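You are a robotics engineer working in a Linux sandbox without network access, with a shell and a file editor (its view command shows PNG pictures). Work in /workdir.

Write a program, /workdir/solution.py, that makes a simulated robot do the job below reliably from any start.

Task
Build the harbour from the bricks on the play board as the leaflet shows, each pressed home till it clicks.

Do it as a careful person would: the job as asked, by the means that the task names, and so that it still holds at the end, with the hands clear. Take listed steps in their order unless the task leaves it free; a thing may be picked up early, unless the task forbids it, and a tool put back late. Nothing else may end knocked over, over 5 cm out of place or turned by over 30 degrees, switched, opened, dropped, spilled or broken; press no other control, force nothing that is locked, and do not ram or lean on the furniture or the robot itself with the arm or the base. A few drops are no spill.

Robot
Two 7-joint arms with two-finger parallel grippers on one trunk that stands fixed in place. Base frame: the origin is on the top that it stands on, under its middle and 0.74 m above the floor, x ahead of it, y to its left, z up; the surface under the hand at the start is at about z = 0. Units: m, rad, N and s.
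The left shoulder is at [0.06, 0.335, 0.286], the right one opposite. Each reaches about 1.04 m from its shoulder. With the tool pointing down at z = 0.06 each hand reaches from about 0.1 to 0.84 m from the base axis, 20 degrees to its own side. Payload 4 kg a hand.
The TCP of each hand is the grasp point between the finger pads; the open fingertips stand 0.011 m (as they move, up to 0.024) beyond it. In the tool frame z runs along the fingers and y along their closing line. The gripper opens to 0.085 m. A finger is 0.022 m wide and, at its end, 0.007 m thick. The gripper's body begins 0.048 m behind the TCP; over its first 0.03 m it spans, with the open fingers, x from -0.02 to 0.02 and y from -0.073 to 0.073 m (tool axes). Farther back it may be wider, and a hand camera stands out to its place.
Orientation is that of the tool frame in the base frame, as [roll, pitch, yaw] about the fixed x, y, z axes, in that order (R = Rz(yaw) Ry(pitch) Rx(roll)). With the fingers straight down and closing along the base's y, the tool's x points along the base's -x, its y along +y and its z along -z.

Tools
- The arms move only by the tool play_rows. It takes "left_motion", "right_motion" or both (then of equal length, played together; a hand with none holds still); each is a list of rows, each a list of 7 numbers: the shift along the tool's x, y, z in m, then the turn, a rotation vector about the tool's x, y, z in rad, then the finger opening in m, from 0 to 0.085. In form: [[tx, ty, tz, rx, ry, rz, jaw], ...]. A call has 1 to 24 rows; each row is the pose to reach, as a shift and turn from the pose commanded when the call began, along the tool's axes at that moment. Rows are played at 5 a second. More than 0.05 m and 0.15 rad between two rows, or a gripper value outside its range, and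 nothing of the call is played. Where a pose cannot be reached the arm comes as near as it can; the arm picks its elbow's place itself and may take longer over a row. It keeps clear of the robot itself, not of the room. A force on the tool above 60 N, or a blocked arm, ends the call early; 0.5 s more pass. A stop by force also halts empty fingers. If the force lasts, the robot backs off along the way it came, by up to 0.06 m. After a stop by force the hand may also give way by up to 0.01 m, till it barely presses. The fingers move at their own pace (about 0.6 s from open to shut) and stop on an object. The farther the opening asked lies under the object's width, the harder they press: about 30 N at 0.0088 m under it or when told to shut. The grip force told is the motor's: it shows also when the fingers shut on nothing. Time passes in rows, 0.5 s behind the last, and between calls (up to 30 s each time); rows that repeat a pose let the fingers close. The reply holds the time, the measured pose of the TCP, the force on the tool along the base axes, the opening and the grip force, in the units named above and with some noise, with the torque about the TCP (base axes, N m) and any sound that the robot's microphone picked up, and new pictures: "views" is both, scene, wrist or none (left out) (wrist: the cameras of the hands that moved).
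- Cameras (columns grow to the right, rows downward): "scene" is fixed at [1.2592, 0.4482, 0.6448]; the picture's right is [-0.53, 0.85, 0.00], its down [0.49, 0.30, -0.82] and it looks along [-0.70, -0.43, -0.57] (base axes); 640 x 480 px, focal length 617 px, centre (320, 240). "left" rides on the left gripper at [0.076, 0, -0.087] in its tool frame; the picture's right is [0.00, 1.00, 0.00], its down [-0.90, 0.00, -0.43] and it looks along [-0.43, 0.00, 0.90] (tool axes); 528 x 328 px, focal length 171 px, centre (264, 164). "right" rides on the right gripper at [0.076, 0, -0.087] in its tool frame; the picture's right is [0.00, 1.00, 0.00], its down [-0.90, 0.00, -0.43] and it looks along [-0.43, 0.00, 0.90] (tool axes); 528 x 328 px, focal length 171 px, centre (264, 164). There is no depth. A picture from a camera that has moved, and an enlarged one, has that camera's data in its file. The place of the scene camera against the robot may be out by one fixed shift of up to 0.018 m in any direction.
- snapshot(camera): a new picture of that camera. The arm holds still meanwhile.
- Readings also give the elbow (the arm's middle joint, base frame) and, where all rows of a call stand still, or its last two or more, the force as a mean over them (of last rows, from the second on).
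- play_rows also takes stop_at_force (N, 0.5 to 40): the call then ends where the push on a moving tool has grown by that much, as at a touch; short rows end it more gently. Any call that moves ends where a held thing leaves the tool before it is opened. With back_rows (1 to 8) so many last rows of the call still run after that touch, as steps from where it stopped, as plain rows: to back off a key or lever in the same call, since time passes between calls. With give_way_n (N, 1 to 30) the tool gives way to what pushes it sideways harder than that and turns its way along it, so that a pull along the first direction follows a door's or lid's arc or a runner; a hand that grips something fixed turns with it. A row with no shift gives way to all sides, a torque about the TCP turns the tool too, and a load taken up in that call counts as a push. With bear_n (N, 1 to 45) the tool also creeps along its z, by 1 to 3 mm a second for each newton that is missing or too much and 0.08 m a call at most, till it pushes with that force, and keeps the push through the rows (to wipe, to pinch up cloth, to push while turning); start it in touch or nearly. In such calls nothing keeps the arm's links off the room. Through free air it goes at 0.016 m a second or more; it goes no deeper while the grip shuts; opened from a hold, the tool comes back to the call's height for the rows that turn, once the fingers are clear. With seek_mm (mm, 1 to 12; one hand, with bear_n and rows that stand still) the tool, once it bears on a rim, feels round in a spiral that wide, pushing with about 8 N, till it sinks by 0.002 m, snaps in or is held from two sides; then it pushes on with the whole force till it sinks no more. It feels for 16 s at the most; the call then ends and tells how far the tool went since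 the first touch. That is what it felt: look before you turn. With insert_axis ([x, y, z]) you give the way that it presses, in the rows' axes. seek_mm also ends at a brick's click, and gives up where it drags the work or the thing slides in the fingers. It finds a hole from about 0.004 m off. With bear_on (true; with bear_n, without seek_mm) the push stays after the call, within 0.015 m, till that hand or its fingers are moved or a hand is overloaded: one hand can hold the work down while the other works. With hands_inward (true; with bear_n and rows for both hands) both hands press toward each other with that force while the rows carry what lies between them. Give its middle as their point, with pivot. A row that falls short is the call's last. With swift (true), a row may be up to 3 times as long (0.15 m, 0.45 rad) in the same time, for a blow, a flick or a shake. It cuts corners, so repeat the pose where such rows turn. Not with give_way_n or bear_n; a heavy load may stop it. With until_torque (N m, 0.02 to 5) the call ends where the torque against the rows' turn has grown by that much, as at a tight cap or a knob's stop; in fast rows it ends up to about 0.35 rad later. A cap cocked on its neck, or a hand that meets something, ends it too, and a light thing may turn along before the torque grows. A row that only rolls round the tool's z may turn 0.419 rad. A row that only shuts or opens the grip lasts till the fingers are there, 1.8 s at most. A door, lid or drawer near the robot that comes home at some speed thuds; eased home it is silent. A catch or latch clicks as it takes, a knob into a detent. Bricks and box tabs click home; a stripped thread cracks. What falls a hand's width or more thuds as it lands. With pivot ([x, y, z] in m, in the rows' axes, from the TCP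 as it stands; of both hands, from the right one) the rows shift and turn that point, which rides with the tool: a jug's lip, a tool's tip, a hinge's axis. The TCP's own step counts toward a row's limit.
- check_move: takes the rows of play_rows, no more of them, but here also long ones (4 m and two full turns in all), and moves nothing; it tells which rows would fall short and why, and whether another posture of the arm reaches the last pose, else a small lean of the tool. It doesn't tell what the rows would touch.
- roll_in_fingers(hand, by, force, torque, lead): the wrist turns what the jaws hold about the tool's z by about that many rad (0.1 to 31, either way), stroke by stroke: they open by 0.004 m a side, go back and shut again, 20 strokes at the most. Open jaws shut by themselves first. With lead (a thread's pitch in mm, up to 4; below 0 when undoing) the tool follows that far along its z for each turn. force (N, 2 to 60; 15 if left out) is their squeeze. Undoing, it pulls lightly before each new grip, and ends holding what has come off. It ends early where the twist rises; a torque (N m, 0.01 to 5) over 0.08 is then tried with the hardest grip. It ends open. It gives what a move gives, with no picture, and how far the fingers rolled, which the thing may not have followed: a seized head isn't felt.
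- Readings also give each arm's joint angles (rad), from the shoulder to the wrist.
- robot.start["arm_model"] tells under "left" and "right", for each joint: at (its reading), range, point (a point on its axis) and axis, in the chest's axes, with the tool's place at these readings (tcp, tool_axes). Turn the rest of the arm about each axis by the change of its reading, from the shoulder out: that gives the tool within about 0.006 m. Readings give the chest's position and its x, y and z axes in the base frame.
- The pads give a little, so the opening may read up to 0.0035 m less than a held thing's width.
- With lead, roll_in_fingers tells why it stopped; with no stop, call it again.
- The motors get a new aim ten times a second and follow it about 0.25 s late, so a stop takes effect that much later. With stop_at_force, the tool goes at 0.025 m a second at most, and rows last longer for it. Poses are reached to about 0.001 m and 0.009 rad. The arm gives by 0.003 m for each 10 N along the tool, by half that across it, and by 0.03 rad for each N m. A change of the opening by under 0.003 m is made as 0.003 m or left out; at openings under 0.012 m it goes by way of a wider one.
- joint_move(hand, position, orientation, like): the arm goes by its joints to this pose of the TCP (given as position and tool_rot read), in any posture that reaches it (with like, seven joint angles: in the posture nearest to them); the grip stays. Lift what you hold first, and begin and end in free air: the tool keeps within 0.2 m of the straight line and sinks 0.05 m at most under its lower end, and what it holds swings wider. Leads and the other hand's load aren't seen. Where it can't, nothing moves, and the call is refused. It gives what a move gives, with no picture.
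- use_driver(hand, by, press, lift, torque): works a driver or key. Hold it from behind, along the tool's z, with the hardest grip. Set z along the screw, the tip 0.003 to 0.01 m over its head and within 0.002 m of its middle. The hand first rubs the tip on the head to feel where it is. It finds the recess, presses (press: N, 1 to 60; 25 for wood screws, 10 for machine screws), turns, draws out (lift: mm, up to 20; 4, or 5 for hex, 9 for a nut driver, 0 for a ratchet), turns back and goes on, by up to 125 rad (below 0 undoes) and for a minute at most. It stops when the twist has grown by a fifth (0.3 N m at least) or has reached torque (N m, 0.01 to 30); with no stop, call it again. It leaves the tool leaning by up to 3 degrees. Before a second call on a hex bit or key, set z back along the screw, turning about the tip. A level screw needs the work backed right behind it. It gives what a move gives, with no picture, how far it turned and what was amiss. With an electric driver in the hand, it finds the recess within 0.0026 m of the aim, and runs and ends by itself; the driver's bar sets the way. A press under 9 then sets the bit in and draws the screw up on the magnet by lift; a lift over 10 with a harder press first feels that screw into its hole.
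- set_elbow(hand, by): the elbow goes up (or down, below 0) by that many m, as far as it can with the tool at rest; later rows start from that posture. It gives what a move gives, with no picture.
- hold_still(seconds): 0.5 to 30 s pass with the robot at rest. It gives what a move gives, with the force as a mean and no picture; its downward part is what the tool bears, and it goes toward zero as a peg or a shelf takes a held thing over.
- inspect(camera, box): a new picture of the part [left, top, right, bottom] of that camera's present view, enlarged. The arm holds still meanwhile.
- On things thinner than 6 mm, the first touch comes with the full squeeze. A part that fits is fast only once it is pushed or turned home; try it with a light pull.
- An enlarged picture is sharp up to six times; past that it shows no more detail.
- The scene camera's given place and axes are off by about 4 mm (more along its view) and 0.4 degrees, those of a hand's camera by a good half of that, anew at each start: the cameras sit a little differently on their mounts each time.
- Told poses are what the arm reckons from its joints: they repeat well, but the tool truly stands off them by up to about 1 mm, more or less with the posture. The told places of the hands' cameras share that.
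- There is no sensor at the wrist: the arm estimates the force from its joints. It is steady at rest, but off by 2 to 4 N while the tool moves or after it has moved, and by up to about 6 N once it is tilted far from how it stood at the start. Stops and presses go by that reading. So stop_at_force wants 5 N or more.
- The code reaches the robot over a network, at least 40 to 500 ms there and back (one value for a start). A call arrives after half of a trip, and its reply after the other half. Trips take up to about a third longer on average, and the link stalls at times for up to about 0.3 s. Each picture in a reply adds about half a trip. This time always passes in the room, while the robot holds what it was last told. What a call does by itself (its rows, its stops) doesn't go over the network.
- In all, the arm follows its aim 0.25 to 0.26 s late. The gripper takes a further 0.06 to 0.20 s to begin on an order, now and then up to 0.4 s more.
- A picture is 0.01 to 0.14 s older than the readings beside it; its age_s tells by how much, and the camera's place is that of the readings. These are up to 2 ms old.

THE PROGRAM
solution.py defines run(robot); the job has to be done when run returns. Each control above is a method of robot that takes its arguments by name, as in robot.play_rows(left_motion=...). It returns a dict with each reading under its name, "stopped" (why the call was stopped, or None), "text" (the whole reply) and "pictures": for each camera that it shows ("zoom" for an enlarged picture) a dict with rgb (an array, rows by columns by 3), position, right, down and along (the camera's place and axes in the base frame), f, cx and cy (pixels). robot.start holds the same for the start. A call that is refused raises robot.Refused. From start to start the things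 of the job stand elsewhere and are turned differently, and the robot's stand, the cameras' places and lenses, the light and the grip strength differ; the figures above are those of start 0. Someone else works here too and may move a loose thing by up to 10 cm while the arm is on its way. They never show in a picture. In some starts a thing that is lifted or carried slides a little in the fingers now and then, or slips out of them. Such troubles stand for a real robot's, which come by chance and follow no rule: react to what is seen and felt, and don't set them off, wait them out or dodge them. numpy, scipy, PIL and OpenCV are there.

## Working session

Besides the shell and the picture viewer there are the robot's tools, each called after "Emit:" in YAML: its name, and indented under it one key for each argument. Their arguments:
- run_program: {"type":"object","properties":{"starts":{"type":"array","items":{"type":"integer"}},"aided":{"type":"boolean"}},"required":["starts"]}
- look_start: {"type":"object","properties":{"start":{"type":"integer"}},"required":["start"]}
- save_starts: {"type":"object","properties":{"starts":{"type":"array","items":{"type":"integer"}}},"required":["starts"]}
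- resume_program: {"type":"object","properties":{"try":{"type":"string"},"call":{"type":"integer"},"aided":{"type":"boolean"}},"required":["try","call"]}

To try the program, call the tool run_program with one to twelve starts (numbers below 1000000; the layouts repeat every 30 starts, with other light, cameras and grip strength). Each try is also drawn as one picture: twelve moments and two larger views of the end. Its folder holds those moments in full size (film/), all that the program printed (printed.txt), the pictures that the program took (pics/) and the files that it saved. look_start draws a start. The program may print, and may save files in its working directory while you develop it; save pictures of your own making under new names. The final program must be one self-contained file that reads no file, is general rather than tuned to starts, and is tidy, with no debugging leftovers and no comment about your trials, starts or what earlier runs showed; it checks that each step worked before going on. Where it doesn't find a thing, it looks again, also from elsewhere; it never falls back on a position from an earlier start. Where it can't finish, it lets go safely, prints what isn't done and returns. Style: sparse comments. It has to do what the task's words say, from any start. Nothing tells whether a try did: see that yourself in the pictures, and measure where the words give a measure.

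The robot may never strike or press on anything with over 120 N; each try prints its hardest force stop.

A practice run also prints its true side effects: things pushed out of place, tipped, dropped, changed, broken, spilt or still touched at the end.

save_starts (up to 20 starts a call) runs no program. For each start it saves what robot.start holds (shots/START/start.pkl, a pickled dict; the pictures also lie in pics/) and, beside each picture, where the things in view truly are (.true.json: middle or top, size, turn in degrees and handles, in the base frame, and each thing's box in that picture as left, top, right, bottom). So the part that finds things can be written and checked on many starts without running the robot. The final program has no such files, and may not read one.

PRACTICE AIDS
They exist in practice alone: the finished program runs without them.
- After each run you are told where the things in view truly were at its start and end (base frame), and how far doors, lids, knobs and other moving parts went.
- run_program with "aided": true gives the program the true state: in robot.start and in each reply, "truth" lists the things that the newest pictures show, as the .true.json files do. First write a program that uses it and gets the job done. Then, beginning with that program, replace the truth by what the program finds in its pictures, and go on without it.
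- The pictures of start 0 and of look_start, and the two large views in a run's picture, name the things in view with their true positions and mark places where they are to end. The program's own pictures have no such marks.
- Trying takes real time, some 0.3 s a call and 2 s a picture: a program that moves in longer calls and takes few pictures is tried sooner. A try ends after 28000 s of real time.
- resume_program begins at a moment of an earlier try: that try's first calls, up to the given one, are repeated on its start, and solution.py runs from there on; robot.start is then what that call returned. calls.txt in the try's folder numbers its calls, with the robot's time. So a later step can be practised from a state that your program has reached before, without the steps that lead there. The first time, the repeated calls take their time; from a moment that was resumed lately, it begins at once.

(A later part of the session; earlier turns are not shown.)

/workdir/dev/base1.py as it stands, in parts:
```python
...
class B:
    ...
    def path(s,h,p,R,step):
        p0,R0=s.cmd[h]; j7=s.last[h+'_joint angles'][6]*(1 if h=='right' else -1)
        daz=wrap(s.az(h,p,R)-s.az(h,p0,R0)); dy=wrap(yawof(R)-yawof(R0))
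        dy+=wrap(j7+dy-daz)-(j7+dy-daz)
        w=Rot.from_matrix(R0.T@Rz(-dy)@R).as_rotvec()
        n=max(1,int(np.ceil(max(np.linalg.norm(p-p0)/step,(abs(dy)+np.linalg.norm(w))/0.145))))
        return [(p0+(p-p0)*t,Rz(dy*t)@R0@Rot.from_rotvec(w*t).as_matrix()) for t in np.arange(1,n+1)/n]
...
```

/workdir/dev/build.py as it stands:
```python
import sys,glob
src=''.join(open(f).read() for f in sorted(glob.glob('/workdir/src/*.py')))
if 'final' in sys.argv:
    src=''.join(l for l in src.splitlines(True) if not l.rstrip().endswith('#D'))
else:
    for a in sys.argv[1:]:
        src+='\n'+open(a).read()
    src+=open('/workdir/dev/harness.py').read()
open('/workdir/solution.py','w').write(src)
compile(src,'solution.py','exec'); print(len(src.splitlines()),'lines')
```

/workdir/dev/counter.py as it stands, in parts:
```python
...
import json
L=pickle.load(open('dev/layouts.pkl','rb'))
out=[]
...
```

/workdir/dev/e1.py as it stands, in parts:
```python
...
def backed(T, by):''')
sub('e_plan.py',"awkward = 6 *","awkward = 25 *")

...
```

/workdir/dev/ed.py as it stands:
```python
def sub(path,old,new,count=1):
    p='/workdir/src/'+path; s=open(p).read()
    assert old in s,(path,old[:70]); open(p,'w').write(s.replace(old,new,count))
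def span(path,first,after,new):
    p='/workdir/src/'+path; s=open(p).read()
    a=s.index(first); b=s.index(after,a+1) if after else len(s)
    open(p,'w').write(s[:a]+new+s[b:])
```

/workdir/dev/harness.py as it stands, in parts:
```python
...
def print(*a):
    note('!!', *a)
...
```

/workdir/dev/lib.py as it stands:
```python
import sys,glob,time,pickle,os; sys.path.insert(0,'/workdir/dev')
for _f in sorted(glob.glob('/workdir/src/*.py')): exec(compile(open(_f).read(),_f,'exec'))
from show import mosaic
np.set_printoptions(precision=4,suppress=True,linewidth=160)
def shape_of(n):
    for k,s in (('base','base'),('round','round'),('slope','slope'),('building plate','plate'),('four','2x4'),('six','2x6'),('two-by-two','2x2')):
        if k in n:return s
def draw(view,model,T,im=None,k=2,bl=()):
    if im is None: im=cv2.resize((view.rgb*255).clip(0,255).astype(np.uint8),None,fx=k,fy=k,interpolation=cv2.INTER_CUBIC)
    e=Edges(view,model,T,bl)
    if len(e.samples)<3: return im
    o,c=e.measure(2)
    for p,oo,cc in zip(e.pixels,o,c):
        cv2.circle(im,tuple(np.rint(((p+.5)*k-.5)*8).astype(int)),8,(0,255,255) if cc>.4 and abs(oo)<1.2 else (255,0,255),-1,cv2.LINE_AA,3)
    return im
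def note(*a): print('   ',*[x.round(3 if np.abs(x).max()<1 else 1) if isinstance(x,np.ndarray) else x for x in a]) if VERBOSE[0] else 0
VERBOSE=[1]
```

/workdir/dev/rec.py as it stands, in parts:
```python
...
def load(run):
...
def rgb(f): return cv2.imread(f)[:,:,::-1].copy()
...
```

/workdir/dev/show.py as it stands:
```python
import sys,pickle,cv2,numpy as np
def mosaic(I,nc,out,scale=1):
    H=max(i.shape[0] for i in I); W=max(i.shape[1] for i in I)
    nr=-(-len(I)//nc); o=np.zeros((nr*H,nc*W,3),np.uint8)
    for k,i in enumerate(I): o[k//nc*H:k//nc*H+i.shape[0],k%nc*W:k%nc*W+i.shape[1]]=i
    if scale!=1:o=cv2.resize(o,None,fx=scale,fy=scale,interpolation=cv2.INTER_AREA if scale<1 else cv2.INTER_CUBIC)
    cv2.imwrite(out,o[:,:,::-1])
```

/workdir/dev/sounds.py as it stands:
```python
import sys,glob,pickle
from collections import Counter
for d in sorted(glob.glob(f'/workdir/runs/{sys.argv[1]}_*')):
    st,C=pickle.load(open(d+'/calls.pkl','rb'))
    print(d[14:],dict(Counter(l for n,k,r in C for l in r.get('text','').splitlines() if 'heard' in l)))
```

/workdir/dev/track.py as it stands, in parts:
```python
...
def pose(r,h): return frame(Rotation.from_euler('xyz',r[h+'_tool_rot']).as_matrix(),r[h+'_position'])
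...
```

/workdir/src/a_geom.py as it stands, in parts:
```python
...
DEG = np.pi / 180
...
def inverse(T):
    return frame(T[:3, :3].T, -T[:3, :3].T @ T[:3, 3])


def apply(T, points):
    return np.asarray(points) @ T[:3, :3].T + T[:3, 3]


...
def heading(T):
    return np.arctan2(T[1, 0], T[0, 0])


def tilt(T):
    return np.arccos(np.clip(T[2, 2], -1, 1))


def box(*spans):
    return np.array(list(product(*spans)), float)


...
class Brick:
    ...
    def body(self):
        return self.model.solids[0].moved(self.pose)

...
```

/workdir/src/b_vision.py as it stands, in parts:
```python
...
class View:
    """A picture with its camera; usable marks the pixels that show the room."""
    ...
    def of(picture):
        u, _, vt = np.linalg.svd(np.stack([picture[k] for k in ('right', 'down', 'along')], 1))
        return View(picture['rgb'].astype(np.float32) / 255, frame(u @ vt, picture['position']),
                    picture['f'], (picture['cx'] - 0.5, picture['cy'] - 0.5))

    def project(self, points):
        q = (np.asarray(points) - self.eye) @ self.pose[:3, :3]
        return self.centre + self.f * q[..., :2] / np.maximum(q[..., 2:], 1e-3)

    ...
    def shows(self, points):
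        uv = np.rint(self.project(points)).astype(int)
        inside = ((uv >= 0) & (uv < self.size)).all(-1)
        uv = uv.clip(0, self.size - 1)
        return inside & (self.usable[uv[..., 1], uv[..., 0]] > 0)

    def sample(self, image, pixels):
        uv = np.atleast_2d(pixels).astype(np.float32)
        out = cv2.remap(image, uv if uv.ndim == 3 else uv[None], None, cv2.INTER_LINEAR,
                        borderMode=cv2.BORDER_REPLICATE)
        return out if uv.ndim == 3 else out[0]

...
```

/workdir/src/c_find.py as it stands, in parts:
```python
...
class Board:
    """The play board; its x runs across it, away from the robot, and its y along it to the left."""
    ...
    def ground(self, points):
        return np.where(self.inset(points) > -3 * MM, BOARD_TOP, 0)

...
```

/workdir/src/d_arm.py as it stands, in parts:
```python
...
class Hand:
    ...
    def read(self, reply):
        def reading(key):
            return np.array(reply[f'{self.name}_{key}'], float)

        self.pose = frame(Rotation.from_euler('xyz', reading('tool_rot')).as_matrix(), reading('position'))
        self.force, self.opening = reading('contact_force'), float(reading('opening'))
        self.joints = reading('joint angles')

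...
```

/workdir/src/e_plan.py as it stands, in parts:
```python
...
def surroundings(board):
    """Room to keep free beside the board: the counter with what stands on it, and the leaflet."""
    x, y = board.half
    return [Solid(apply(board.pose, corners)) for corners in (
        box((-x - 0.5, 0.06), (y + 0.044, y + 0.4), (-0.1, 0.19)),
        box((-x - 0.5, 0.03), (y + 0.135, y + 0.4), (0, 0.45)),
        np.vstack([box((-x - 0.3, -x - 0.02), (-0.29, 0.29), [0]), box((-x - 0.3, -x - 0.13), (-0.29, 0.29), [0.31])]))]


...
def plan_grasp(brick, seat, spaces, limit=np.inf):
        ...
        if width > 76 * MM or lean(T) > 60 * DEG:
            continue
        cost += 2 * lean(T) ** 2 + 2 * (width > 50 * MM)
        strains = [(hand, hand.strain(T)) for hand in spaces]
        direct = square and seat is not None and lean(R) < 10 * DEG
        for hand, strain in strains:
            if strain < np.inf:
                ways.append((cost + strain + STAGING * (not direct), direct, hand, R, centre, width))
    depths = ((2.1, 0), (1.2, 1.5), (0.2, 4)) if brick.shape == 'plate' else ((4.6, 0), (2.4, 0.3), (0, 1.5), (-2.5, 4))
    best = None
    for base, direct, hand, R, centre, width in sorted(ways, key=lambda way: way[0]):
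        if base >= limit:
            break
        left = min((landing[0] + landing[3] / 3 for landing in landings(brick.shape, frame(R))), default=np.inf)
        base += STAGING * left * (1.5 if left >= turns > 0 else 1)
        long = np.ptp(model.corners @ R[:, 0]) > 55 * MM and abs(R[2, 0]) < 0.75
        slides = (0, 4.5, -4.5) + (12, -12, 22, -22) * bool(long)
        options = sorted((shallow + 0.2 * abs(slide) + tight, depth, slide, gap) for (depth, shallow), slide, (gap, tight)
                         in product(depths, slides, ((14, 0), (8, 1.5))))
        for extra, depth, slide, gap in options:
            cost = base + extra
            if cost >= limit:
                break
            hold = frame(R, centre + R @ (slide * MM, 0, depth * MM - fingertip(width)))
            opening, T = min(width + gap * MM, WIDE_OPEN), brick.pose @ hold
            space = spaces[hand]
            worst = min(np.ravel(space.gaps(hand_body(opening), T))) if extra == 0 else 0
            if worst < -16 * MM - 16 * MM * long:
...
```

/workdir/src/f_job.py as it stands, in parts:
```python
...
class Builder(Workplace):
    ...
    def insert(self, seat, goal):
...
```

View /workdir/v/a.png

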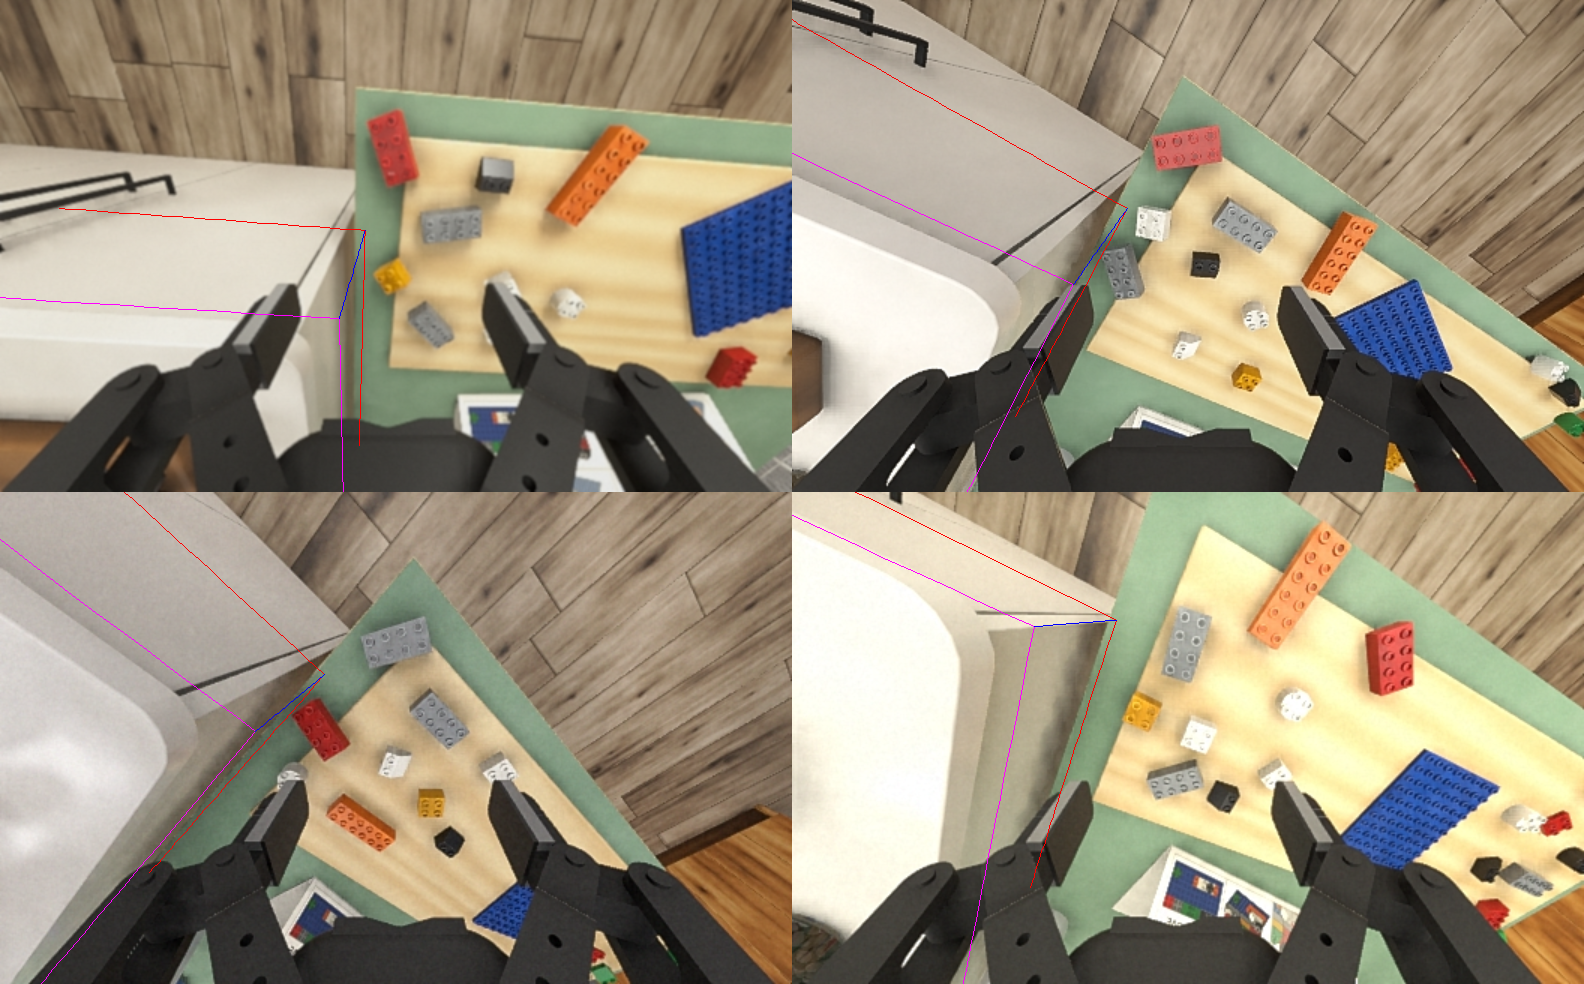

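```bash
cd /workdir && export OMP_NUM_THREADS=1; cat > dev/counter2.py <<'E'
from lib import *
from rec import *
import json
L=pickle.load(open('dev/layouts.pkl','rb'))
z=float(sys.argv[1]); I=[]
F=['runs/008_start11/pics/041_left.png','runs/008_start24/pics/041_left.png','runs/008_start12/pics/040_left.png','runs/008_start1/pics/040_left.png','runs/008_start6/pics/004_left.png','runs/008_start1/pics/004_left.png','runs/008_start6/pics/000_scene.png','runs/008_start1/pics/000_scene.png']
for f in F:
    k=int(f.split('start')[1].split('/')[0]); B=Board(np.eye(3)); B.pose,B.half=L[k]['board']
    p=json.load(open(f[:-3]+'json')); v=View.of({**p,'rgb':rgb(f)}); print(apply(inverse(B.pose),v.eye))
    ys=np.arange(.56,.38,-.0005); xs=np.arange(.1,-.1,-.0005)
    yy,xx=np.meshgrid(ys,xs); g=apply(B.pose,np.stack([xx,yy,0*xx+z],-1))
    im=v.sample(v.rgb,v.project(g))*v.shows(g)[...,None]; im=((im**2.2)*255).astype(np.uint8).copy()
    for y in np.arange(.40,.55,.02): u=int((.56-y)/.0005); im[::6,u]=(255,0,0); cv2.putText(im,f'{y:.2f}'[2:],(u,10),0,.35,(255,0,255))
    for x in np.arange(-.08,.09,.02): u=int((.1-x)/.0005); im[u,::6]=(255,0,0); cv2.putText(im,f'{x:.2f}',(0,u),0,.35,(255,0,255))
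    I.append(im)
mosaic(I,4,'v/a.png')
E
python3 dev/counter2.py 0.16
```

```text
[0.1795 0.4018 0.2874]
[0.173  0.4179 0.2874]
[0.1574 0.4161 0.2868]
[0.0952 0.3691 0.2863]
[0.0789 0.1967 0.4473]
[0.0767 0.2394 0.4473]
[ 0.2646 -0.5146  0.9239]
[0.7531 0.8308 0.7676]
```

View /workdir/v/a.png

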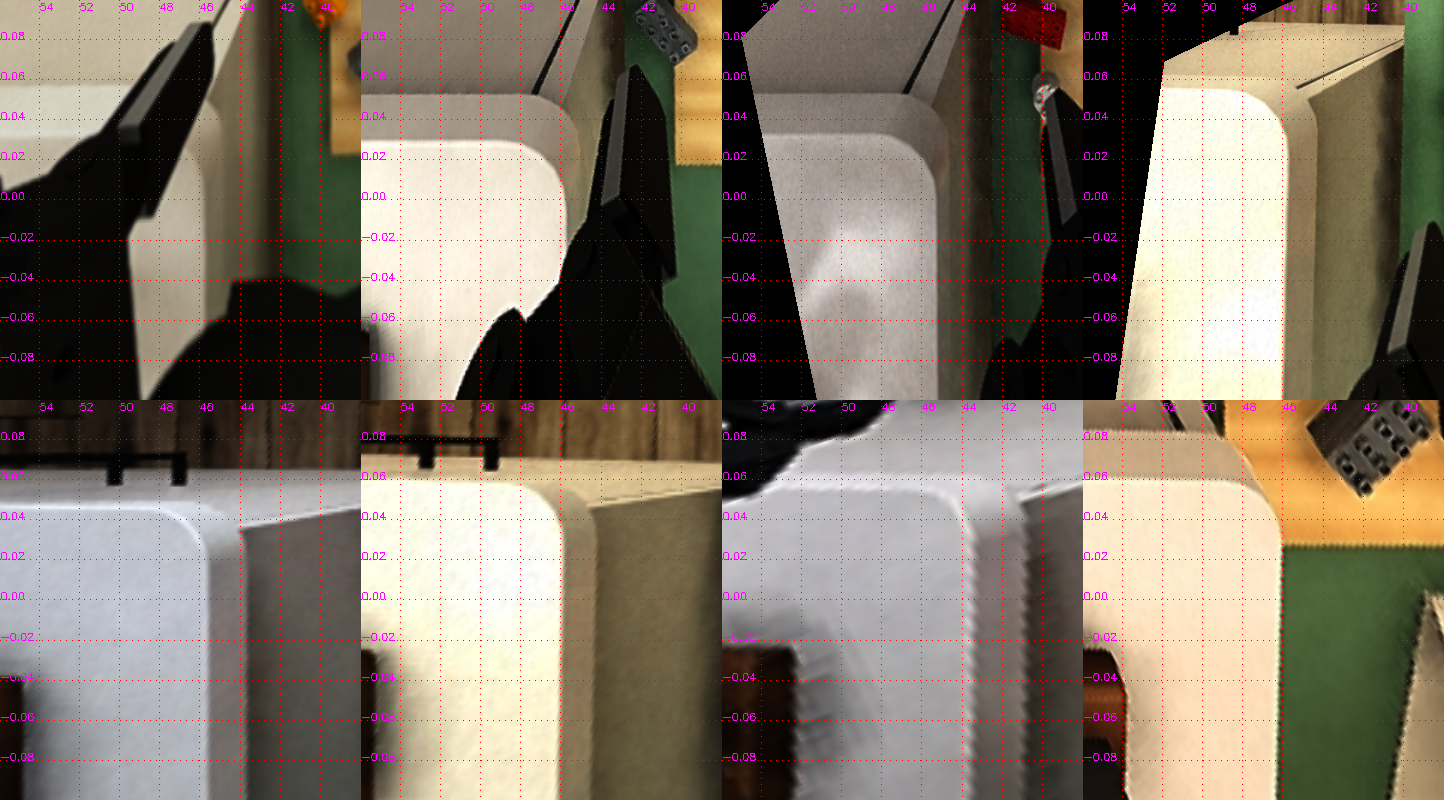

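```bash
cd /workdir && export OMP_NUM_THREADS=1; python3 - <<'E'
s=open('dev/counter2.py').read()
a=s.index("F=["); b=s.index("\n",a)
s=s[:a]+"F=sorted(glob.glob('runs/008_start*/pics/004_left.png'))"+s[b:]
s=s.replace("    I.append(im)","    cv2.putText(im,str(k),(300,380),0,.8,(255,0,255),2); I.append(cv2.resize(im,None,fx=.8,fy=.8))").replace("mosaic(I,4","mosaic(I,5").replace("; print(apply(inverse(B.pose),v.eye))","")
open('dev/counter3.py','w').write(s)
E
python3 dev/counter3.py 0.16
```

```text
(no output)
```

View /workdir/v/a.png

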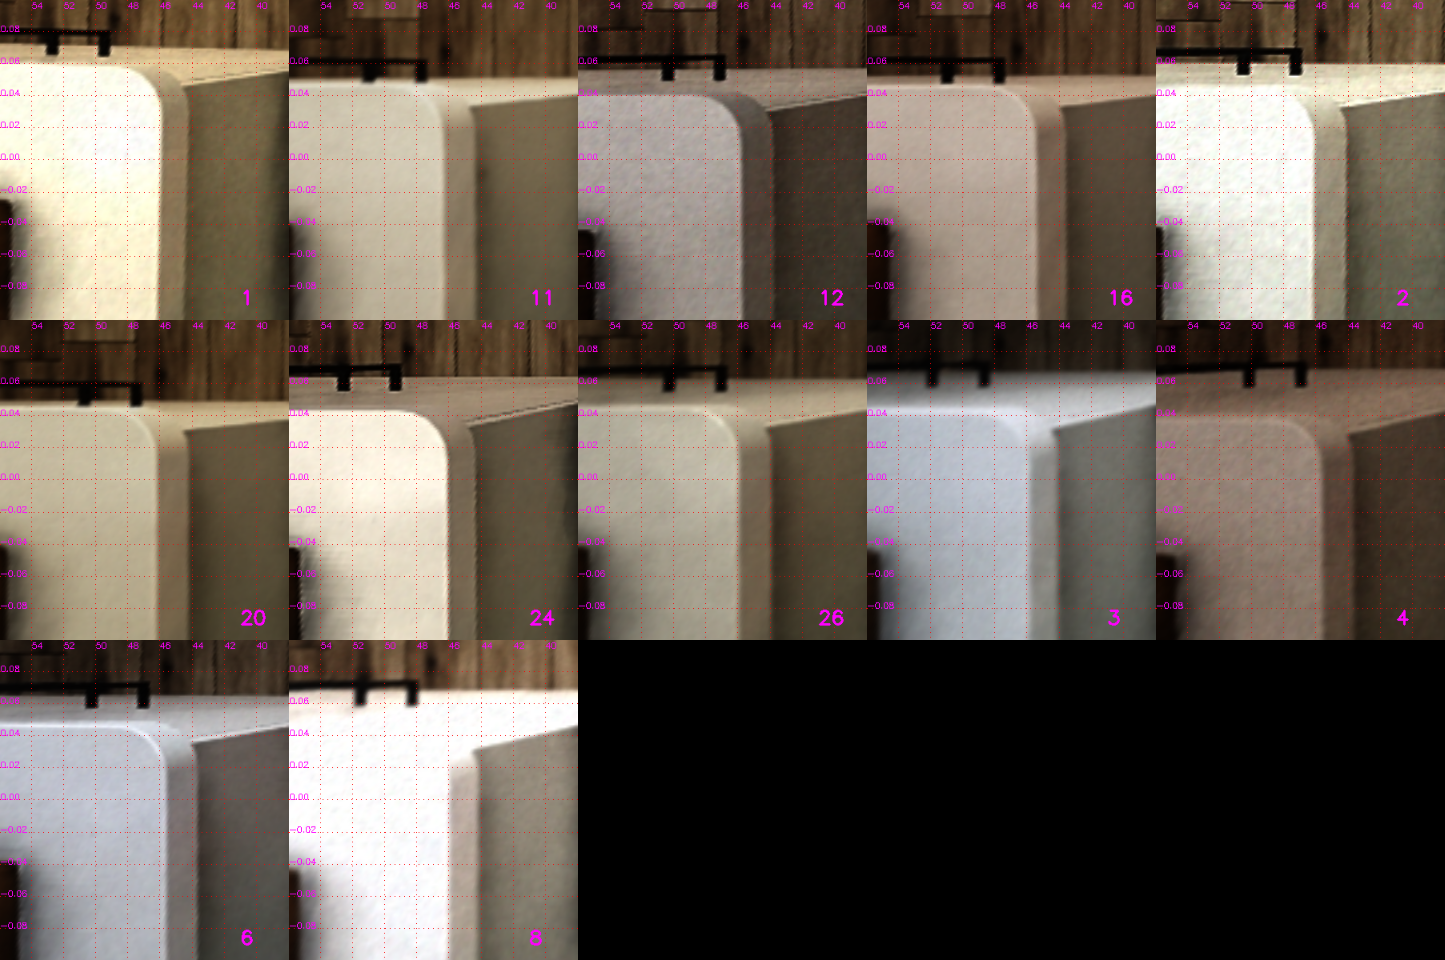

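```bash
cd /workdir/dev && python3 - <<'E'
from ed import *
sub('e_plan.py',"box((-x - 0.5, 0.06), (y + 0.044, y + 0.4), (-0.1, 0.19))","box((-x - 0.5, 0.058), (y + 0.058, y + 0.4), (-0.1, 0.183))")
E
cd .. && export OMP_NUM_THREADS=1 && time python3 dev/t_plan.py 6 | cut -c1-200
```

```text
6: 14s worst 7.8 takes 16 rows 340 grey 2x4:7, red 2x4:16, down, black round:12, clear black round, FAIL 14 the red plate cannot be gripped
    site [0. 0. 0.] 70.4
    plan left grey 2x4 [0.334 0.635 0.019] cost 1.2 lean 0 hold 0 [ 0.   0.  31.3]
    plan left grey 2x4 [0.239 0.755 0.019] cost 1.2 lean 0 hold 0 [ 0.   0.  31.3]
    plan left grey 2x4 [0.575 0.193 0.019] cost 7.0 lean 0 hold 0 [12.   0.  31.3]
    plan left red 2x4 [0.577 0.091 0.019] cost 1.1 lean 0 hold 0 [ 0.   0.  29.1]
    plan left yellow 2x4 [0.521 0.151 0.019] cost 1.2 lean 0 hold 0 [ 0.   0.  29.1]
    plan left white round [0.299 0.713 0.019] cost 1.3 lean 0 hold 0 [ 0.   0.  31.3]
    plan left red 2x4 [0.122 0.698 0.014] cost 15.9 lean 31 hold 36 [14.1  0.  29.1]
    plan left red 2x4 [0.517 0.314 0.019] cost 1.1 lean 0 hold 0 [ 0.   0.  29.1]
    plan left red round [0.599 0.369 0.019] cost 1.2 lean 0 hold 0 [ 0.   0.  31.3]
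    plan left green slope [0.682 0.282 0.019] cost 1.1 lean 0 hold 0 [ 0.   0.  29.1]
    plan left green slope [0.63  0.143 0.019] cost 1.1 lean 0 hold 0 [ 0.   0.  29.1]
    plan left black slope [0.509 0.225 0.019] cost 1.1 lean 0 hold 0 [ 0.   0.  29.1]
    plan left black slope [0.289 0.557 0.019] cost 1.6 lean 8 hold 8 [-2.7  0.  28.9]
    plan left white round [0.603 0.25  0.019] cost 1.2 lean 0 hold 0 [ 0.   0.  31.3]
    plan left yellow 2x2 [0.202 0.646 0.019] cost 1.6 lean 8 hold 8 [ 2.7  0.  28.9]
real	0m14.335s
user	0m13.972s
sys	0m0.102s
```

```bash
cd /workdir && export OMP_NUM_THREADS=1; grep -n -B6 -A12 "cannot be gripped" runs/012_start5/log.txt | cut -c1-200; python3 - <<'E'
import sys; sys.path.insert(0,'dev')
from lib import *
import json
L=pickle.load(open('dev/layouts.pkl','rb'))
for k in L:
  B=Board(np.eye(3)); B.pose,B.half=L[k]['board']
  for b in L[k]['bricks']:
    b=Brick(*b); T=inverse(B.pose)@b.pose
    if b.shape=='plate': print(k,b,b.pose[:3,3],T[:3,3],round(heading(T)/DEG),round(tilt(T)/DEG,1),T[:3,2],round(b.support,2),'low',(b.body.corners[:,2]-B.ground(b.body.corners)).min().round(4))
E
```

```text
268-[376 566] poised [0.256 0.499 0.264] [0.154 0.347 0.522]
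269-[377 568] press [-0.144 -0.101 -0.536] [ 0.  -1.7  9.1] [-0.28   0.429] 1
270-[381 572] plate 0.75 2.05 [-0.776  0.773  0.14 ]
271-[381 572] seated 0.84 [-0.16   0.064 -0.048] [ 0.515  0.04  -0.004]
272-[381 572] === built 14 yellow 2x2 14
273-[381 572] plan left red plate [0.717 0.146 0.012] cost 1.2 lean 0 hold 0 [ 0.   0.  25.2]
274:[383 577] !! the red plate cannot be gripped; trying again
275-[387 581] found ['red plate [0.717 0.146 0.012] t0 s0.88']
276-[387 581] plan left red plate [0.717 0.146 0.012] cost 1.2 lean 0 hold 0 [ 0.   0.  25.2]
277-[391 585] close red plate 0.86 1.0 [-0.457 -0.191  0.   ] t0
278-[392 588] at grasp [-0.165 -0.579 -0.036] [-0.3 -1.4  0.3]
279-[393 590] gripped 31.7 31.5 [-1.2 -0.5  1.7]
280-[395 592] held 0.85 [ 0.1  1.2 -2.2] [-0.094 -0.027  0.078]
281-[398 596] held 0.83 [-0.006 -0.003  0.016] [-0.424 -0.052  0.089]
282-[398 596] plate 0.73 2.02 [ 1.5 -1.   0.1]
283-[400 600] held 0.8 [-0.011  0.055 -0.113] [-0.138  0.019  0.001]
284-[400 600] plate 0.71 1.67 [-1.   0.1 -0.1]
285-[401 601] poised [-0.443 -0.272 -0.513] [-0.073  0.087 -0.441]
286-[402 603] press [-0.543  0.428 -0.313] [ 0.4 -0.5  9.6] [-0.093  0.321] 1
0 red plate [ 0.7209 -0.3926  0.0054] [ 0.1665 -0.392   0.0054] 19 19.8 [ 0.0956 -0.3257  0.9406] 0.77 low -0.0001
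27 red plate [ 0.6118 -0.2824  0.009 ] [ 0.0581 -0.28    0.009 ] 5 0.0 [0. 0. 1.] 0.81 low 0.0
5 red plate [0.7152 0.1462 0.009 ] [ 0.1049 -0.3529  0.009 ] -1 0.0 [0. 0. 1.] 0.83 low 0.0
1 red plate [ 0.6343 -0.2622  0.0138] [ 0.0812 -0.2148  0.0138] 66 0.5 [0.0071 0.0035 1.    ] 0.85 low 0.0046
11 red plate [ 0.4219 -0.3786  0.009 ] [-0.13  -0.378  0.009] 30 0.0 [0. 0. 1.] 0.85 low 0.0
12 red plate [ 0.5629 -0.2806  0.009 ] [ 0.0088 -0.2804  0.009 ] 10 0.0 [0. 0. 1.] 0.78 low 0.0
16 red plate [0.6566 0.1907 0.009 ] [ 0.0955 -0.2813  0.009 ] -5 0.0 [0. 0. 1.] 0.81 low 0.0
2 red plate [ 0.5302 -0.2048  0.009 ] [-0.0259 -0.2057  0.009 ] 17 0.0 [0. 0. 1.] 0.79 low 0.0
20 red plate [0.6952 0.2781 0.009 ] [ 0.1344 -0.2922  0.009 ] -34 0.0 [0. 0. 1.] 0.9 low 0.0
24 red plate [ 0.5994 -0.2758  0.009 ] [ 0.0438 -0.275   0.009 ] 49 0.0 [0. 0. 1.] 0.83 low 0.0
26 red plate [ 0.7232 -0.3294  0.0065] [ 0.1692 -0.3284  0.0065] 30 21.0 [0.3579 0.0028 0.9337] 0.88 low -0.0011
3 red plate [ 0.5299 -0.233   0.009 ] [-0.0241 -0.182   0.009 ] 66 0.0 [0. 0. 1.] 0.78 low 0.0
4 red plate [ 0.6759 -0.2906  0.0052] [ 0.1689 -0.2896  0.0052] 0 25.0 [0.4227 0.0082 0.9062] 0.88 low -0.0016
6 red plate [0.7637 0.205  0.0046] [ 0.1312 -0.3974  0.0046] -14 16.8 [ 0.0007 -0.2891  0.9573] 0.8 low -0.0012
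8 red plate [ 0.5681 -0.4478  0.0048] [ 0.0134 -0.3966  0.0048] 0 19.1 [-0.0003 -0.3271  0.945 ] 0.77 low -0.0004
```

```bash
cd /workdir/dev && python3 - <<'E'
from ed import *
sub('e_plan.py',"""    depths = ((2.1, 0), (1.2, 1.5), (0.2, 4)) if brick.shape == 'plate' else ((4.6, 0), (2.4, 0.3), (0, 1.5), (-2.5, 4))
""","""    depths = ((4.6, 0), (2.4, 0.3), (0, 1.5), (-2.5, 4))
    if brick.shape == 'plate':
        depths = ((2.1, 0), (4.6, 1), (1.2, 1.5), (0.2, 4), (-1.2, 12))
""")
sub('e_plan.py',"""        slides = (0, 4.5, -4.5) + (12, -12, 22, -22) * bool(long)
        options = sorted((shallow + 0.2 * abs(slide) + tight, depth, slide, gap) for (depth, shallow), slide, (gap, tight)
                         in product(depths, slides, ((14, 0), (8, 1.5))))
""","""        slides = ((0, 0), (4.5, 0.9)) + (((12, 2.4), (22, 4.4)) if long else ((9, 5),) * (brick.shape != 'round'))
        options = sorted({(shallow + off + tight, depth, side * slide, gap) for (depth, shallow), (slide, off), side, (gap, tight)
                          in product(depths, slides, (1, -1), ((14, 0), (8, 1.5)))})
""")
E
cd .. && export OMP_NUM_THREADS=1 && time python3 dev/t_plan.py 6 | cut -c1-200 | grep -v "cost 1\.[0-9] "
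```

```text
6: 15s worst 7.6 takes 23 rows 552 grey 2x4:7, red 2x4:16, down, red plate:17, down, orange 2x6:7, white slope:14, down
    site [0. 0. 0.] 70.4
    plan left grey 2x4 [0.575 0.193 0.019] cost 7.0 lean 0 hold 0 [12.   0.  31.3]
    plan left red 2x4 [0.122 0.698 0.014] cost 15.9 lean 31 hold 36 [14.1  0.  29.1]
    plan left red plate [0.764 0.204 0.008] cost 17.0 lean 11 hold 26 [ 0.   1.5 26.9]
    plan left orange 2x6 [0.109 0.583 0.019] cost 6.6 lean 8 hold 8 [ 3.3  0.  33.4]
    plan left green round [0.66  0.212 0.019] cost 2.3 lean 8 hold 8 [ 2.4 -1.8 31.1]
    plan left white 2x2 [0.183 0.53  0.019] cost 3.9 lean 8 hold 8 [ 2.7  0.  28.9]
    plan left white slope [0.228 0.455 0.019] cost 14.0 lean 26 hold 26 [ 9.5  0.  29.1]
    plan left black round [0.706 0.154 0.012] cost 3.7 lean 17 hold 8 [-0.4  3.3 33.4]
real	0m15.982s
user	0m15.466s
sys	0m0.151s
```

```bash
cd /workdir && grep -n -B4 -A10 "^\[334 " runs/012_start4/log.txt | cut -c1-220 | head -40; grep -c "tamp" runs/012_start*/log.txt; grep -h "SOUND" runs/012_start*/log.txt | cut -c1-150 | head -20; python3 dev/sounds.py 012 | cut -c1-250
```

```text
240-[330 434] press [ 1.   0.5 -1.2] [ 0.2 -0.7 27. ] [-0.292  0.564] 0
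241-[331 435] press [ 0.9  0.6 -1.2] [ 2.2 -0.4 34.1] [-0.436  0.712] 0
242-[332 437] press [ 1.4  0.8 -1.3] [ 0.8 -1.1 46.2] [-0.3  1.1] 0
243-[333 438] press [ 0.7  0.6 -1.4] [ 0.  -0.6 50.2] [-0.548  0.735] 0
244:[334 439] stopped right stopped in row 5 (right hand): the held thing left the tool; the commanded pose is now the measured one [0.3 1.  3.2]
245-[337 441] plate 0.86 1.41 [-0.527  0.873  0.143]
246-[337 441] seated 0.93 [ 0.153 -0.097 -0.293] [-0.331  0.12   0.034]
247-[337 441] === built 11 black slope 10
248-[339 445] plate 0.78 2.07 [-0.56   0.357 -0.664]
249-[339 445] seated 0.88 [ 0.002  0.099 -0.017] [-0.487  0.286 -0.066]
250-[341 450] tamp black slope
251-[342 452] press [-0.084  0.169 -0.346] [ 0.1 -1.4  7. ] [0.245 0.567] 0
252-[343 453] press [-0.084  0.269 -0.446] [-0.7 -1.8 14.6] [0.022 0.617] 0
253-[344 454] press [ 0.116  0.369 -0.546] [-0.8 -2.  22.6] [-0.053  0.81 ] 0
254-[345 455] press [ 0.216  0.369 -0.646] [-2.4 -2.5 30.7] [-0.14   0.947] 0
runs/012_start1/log.txt:4
runs/012_start11/log.txt:3
runs/012_start12/log.txt:1
runs/012_start16/log.txt:0
runs/012_start2/log.txt:2
runs/012_start20/log.txt:3
runs/012_start24/log.txt:2
runs/012_start27/log.txt:0
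runs/012_start3/log.txt:0
runs/012_start4/log.txt:7
runs/012_start5/log.txt:1
runs/012_start8/log.txt:3
[347 455] SOUND heard: pop
[231 291] SOUND heard: pop
[543 734] SOUND heard: pop
012_start1 {'heard: click': 21, 'heard: pop': 1}
012_start11 {'heard: click': 20}
012_start12 {'heard: click': 20}
012_start16 {'heard: click': 13}
012_start2 {'heard: click': 20}
012_start20 {'heard: click': 19, 'heard: pop': 1, 'heard: click, click': 1}
012_start24 {'heard: click': 21, 'heard: pop, click': 1, 'heard: pop': 1}
012_start27 {'heard: click': 20}
012_start3 {'heard: click': 6}
012_start4 {'heard: click': 20, 'heard: pop, click': 2}
012_start5 {'heard: click': 20}
012_start8 {'heard: click': 20}
```

```bash
cd /workdir && sed -n 218,275p runs/012_start4/log.txt | cut -c1-170; python3 - <<'E'
import pickle
st,c=pickle.load(open('/workdir/runs/012_start4/calls.pkl','rb'))
for i,(n,a,r) in enumerate(c,1):
    if r.get('heard') and 290<i<380: print(i,n,r['heard'])
E
```

```text
[304 402] press [1.3 0.  3.2] [-0.8 -0.9 26.7] [-0.179  0.678] 0
[305 403] press [1.3 0.  3.2] [-1.4 -2.3 34.6] [-0.083  0.547] 0
[306 404] press [1.3 0.1 3.1] [-1.8 -2.2 38.9] [-0.187  0.622] 0
[308 405] held 0.8 [-0.17  -0.012  0.312] [-0.085  0.53   0.085]
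[308 405] plate 0.86 1.23 [ 0.253  0.654 -0.24 ]
[308 405] no click [-0.  -0.4  3.5]
[311 408] plate 0.87 1.52 [0.265 0.001 0.335]
[311 408] seated 0.91 [ 0.3 -0.1  3.3] [-0.097  0.085 -0.016]
[313 412] tamp black slope
[314 414] press [0.7 0.9 1.5] [-1.   0.9  8.2] [-0.242  0.257] 0
[315 415] press [ 1.1  0.2 -1. ] [ 2.9  0.2 14.7] [-0.041  0.393] 0
[316 416] press [ 1.3  0.1 -1.2] [ 1.  -0.3 22. ] [-0.111  0.932] 0
[317 417] press [ 1.3  0.2 -1.3] [ 0.4 -1.6 31.6] [-0.358  0.863] 0
[318 418] press [ 1.   0.2 -1.3] [ 1.7 -1.4 39. ] [-0.413  0.581] 0
[319 419] press [ 1.3  0.3 -1.4] [ 1.3 -2.3 46.3] [-0.347  0.919] 0
[320 420] press [ 1.   0.3 -1.4] [ 2.5 -1.9 51.7] [-0.785  0.77 ] 0
[324 424] plate 0.86 1.46 [-0.8  2.3 -0.3]
[324 424] seated 0.92 [ 0.166 -0.083 -0.232] [-0.221  0.293  0.007]
[326 428] tamp black slope
[327 430] press [-0.1 -0.2 -1. ] [ 0.  -0.1  6.2] [-0.093  0.113] 0
[328 431] press [-0.1 -0.1 -1.1] [-0.9 -0.3 13.7] [-0.238  0.26 ] 0
[329 433] press [ 0.6  0.4 -1. ] [ 1.2 -0.3 18.9] [-0.404  0.588] 0
[330 434] press [ 1.   0.5 -1.2] [ 0.2 -0.7 27. ] [-0.292  0.564] 0
[331 435] press [ 0.9  0.6 -1.2] [ 2.2 -0.4 34.1] [-0.436  0.712] 0
[332 437] press [ 1.4  0.8 -1.3] [ 0.8 -1.1 46.2] [-0.3  1.1] 0
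[333 438] press [ 0.7  0.6 -1.4] [ 0.  -0.6 50.2] [-0.548  0.735] 0
[334 439] stopped right stopped in row 5 (right hand): the held thing left the tool; the commanded pose is now the measured one [0.3 1.  3.2]
[337 441] plate 0.86 1.41 [-0.527  0.873  0.143]
[337 441] seated 0.93 [ 0.153 -0.097 -0.293] [-0.331  0.12   0.034]
[337 441] === built 11 black slope 10
[339 445] plate 0.78 2.07 [-0.56   0.357 -0.664]
[339 445] seated 0.88 [ 0.002  0.099 -0.017] [-0.487  0.286 -0.066]
[341 450] tamp black slope
[342 452] press [-0.084  0.169 -0.346] [ 0.1 -1.4  7. ] [0.245 0.567] 0
[343 453] press [-0.084  0.269 -0.446] [-0.7 -1.8 14.6] [0.022 0.617] 0
[344 454] press [ 0.116  0.369 -0.546] [-0.8 -2.  22.6] [-0.053  0.81 ] 0
[345 455] press [ 0.216  0.369 -0.646] [-2.4 -2.5 30.7] [-0.14   0.947] 0
[346 456] press [ 0.416  0.569 -0.746] [-0.8 -2.1 40.9] [-0.3  1.2] 0
[347 458] press [ 0.316  0.469 -0.746] [-1.2 -2.2 46.3] [-0.2  1.1] 0
[348 459] press [ 0.4  0.8 -1. ] [-1.4 -2.  52.1] [-0.4  1.4] 0
[353 465] plate 0.83 3.03 [-1.8 -0.9  0.8]
[353 465] seated 0.86 [ 0.101 -0.134  0.117] [ 0.2 -1.3  0.1]
[355 470] tamp green slope
[356 472] press [-0.232 -0.21  -0.806] [ 1.2 -0.1  5. ] [-0.094  0.383] 1
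[359 476] plan left black slope [0.559 0.161 0.019] cost 1.2 lean 0 hold 0 [ 0.   0.  29.1]
[364 485] close black slope 0.86 1.0 [ 0.644 -0.292  0.   ] t0
[365 488] at grasp [-0.05  -0.329 -0.136] [0.7 0.6 2.9]
[366 490] gripped 31.6 31.5 [0.8 0.6 3.1]
[368 491] held 0.84 [ 0.8 -0.1 -1.5] [ 0.016 -0.072  0.044]
[371 494] held 0.82 [ 0.069 -0.007 -0.041] [ 0.001 -0.239  0.173]
[371 494] plate 0.76 2.85 [ 1.6  0.8 -0.3]
[373 497] held 0.75 [-0.566 -0.087  0.429] [-0.211  0.13   0.013]
[373 497] plate 0.76 2.75 [ 0.637  0.089 -0.413]
[374 499] poised [-0.249 -0.033  0.094] [0.029 0.198 0.007]
[375 500] press [ 0.5 -0.6  1.4] [2.1 0.4 8.2] [-0.044  0.244] 0
[376 502] press [ 0.351 -0.633  0.294] [ 0.3  1.3 14.4] [-0.076  0.449] 1
[380 506] plate 0.76 2.97 [-0.506  0.245  0.056]
[380 506] seated 0.82 [ 0.009 -0.012  0.12 ] [ 0.265 -0.044  0.033]
315 play_rows pop, click
356 play_rows click
376 play_rows click
```

```bash
cd /workdir && python3 dev/build.py
```

```text
2140 lines
```

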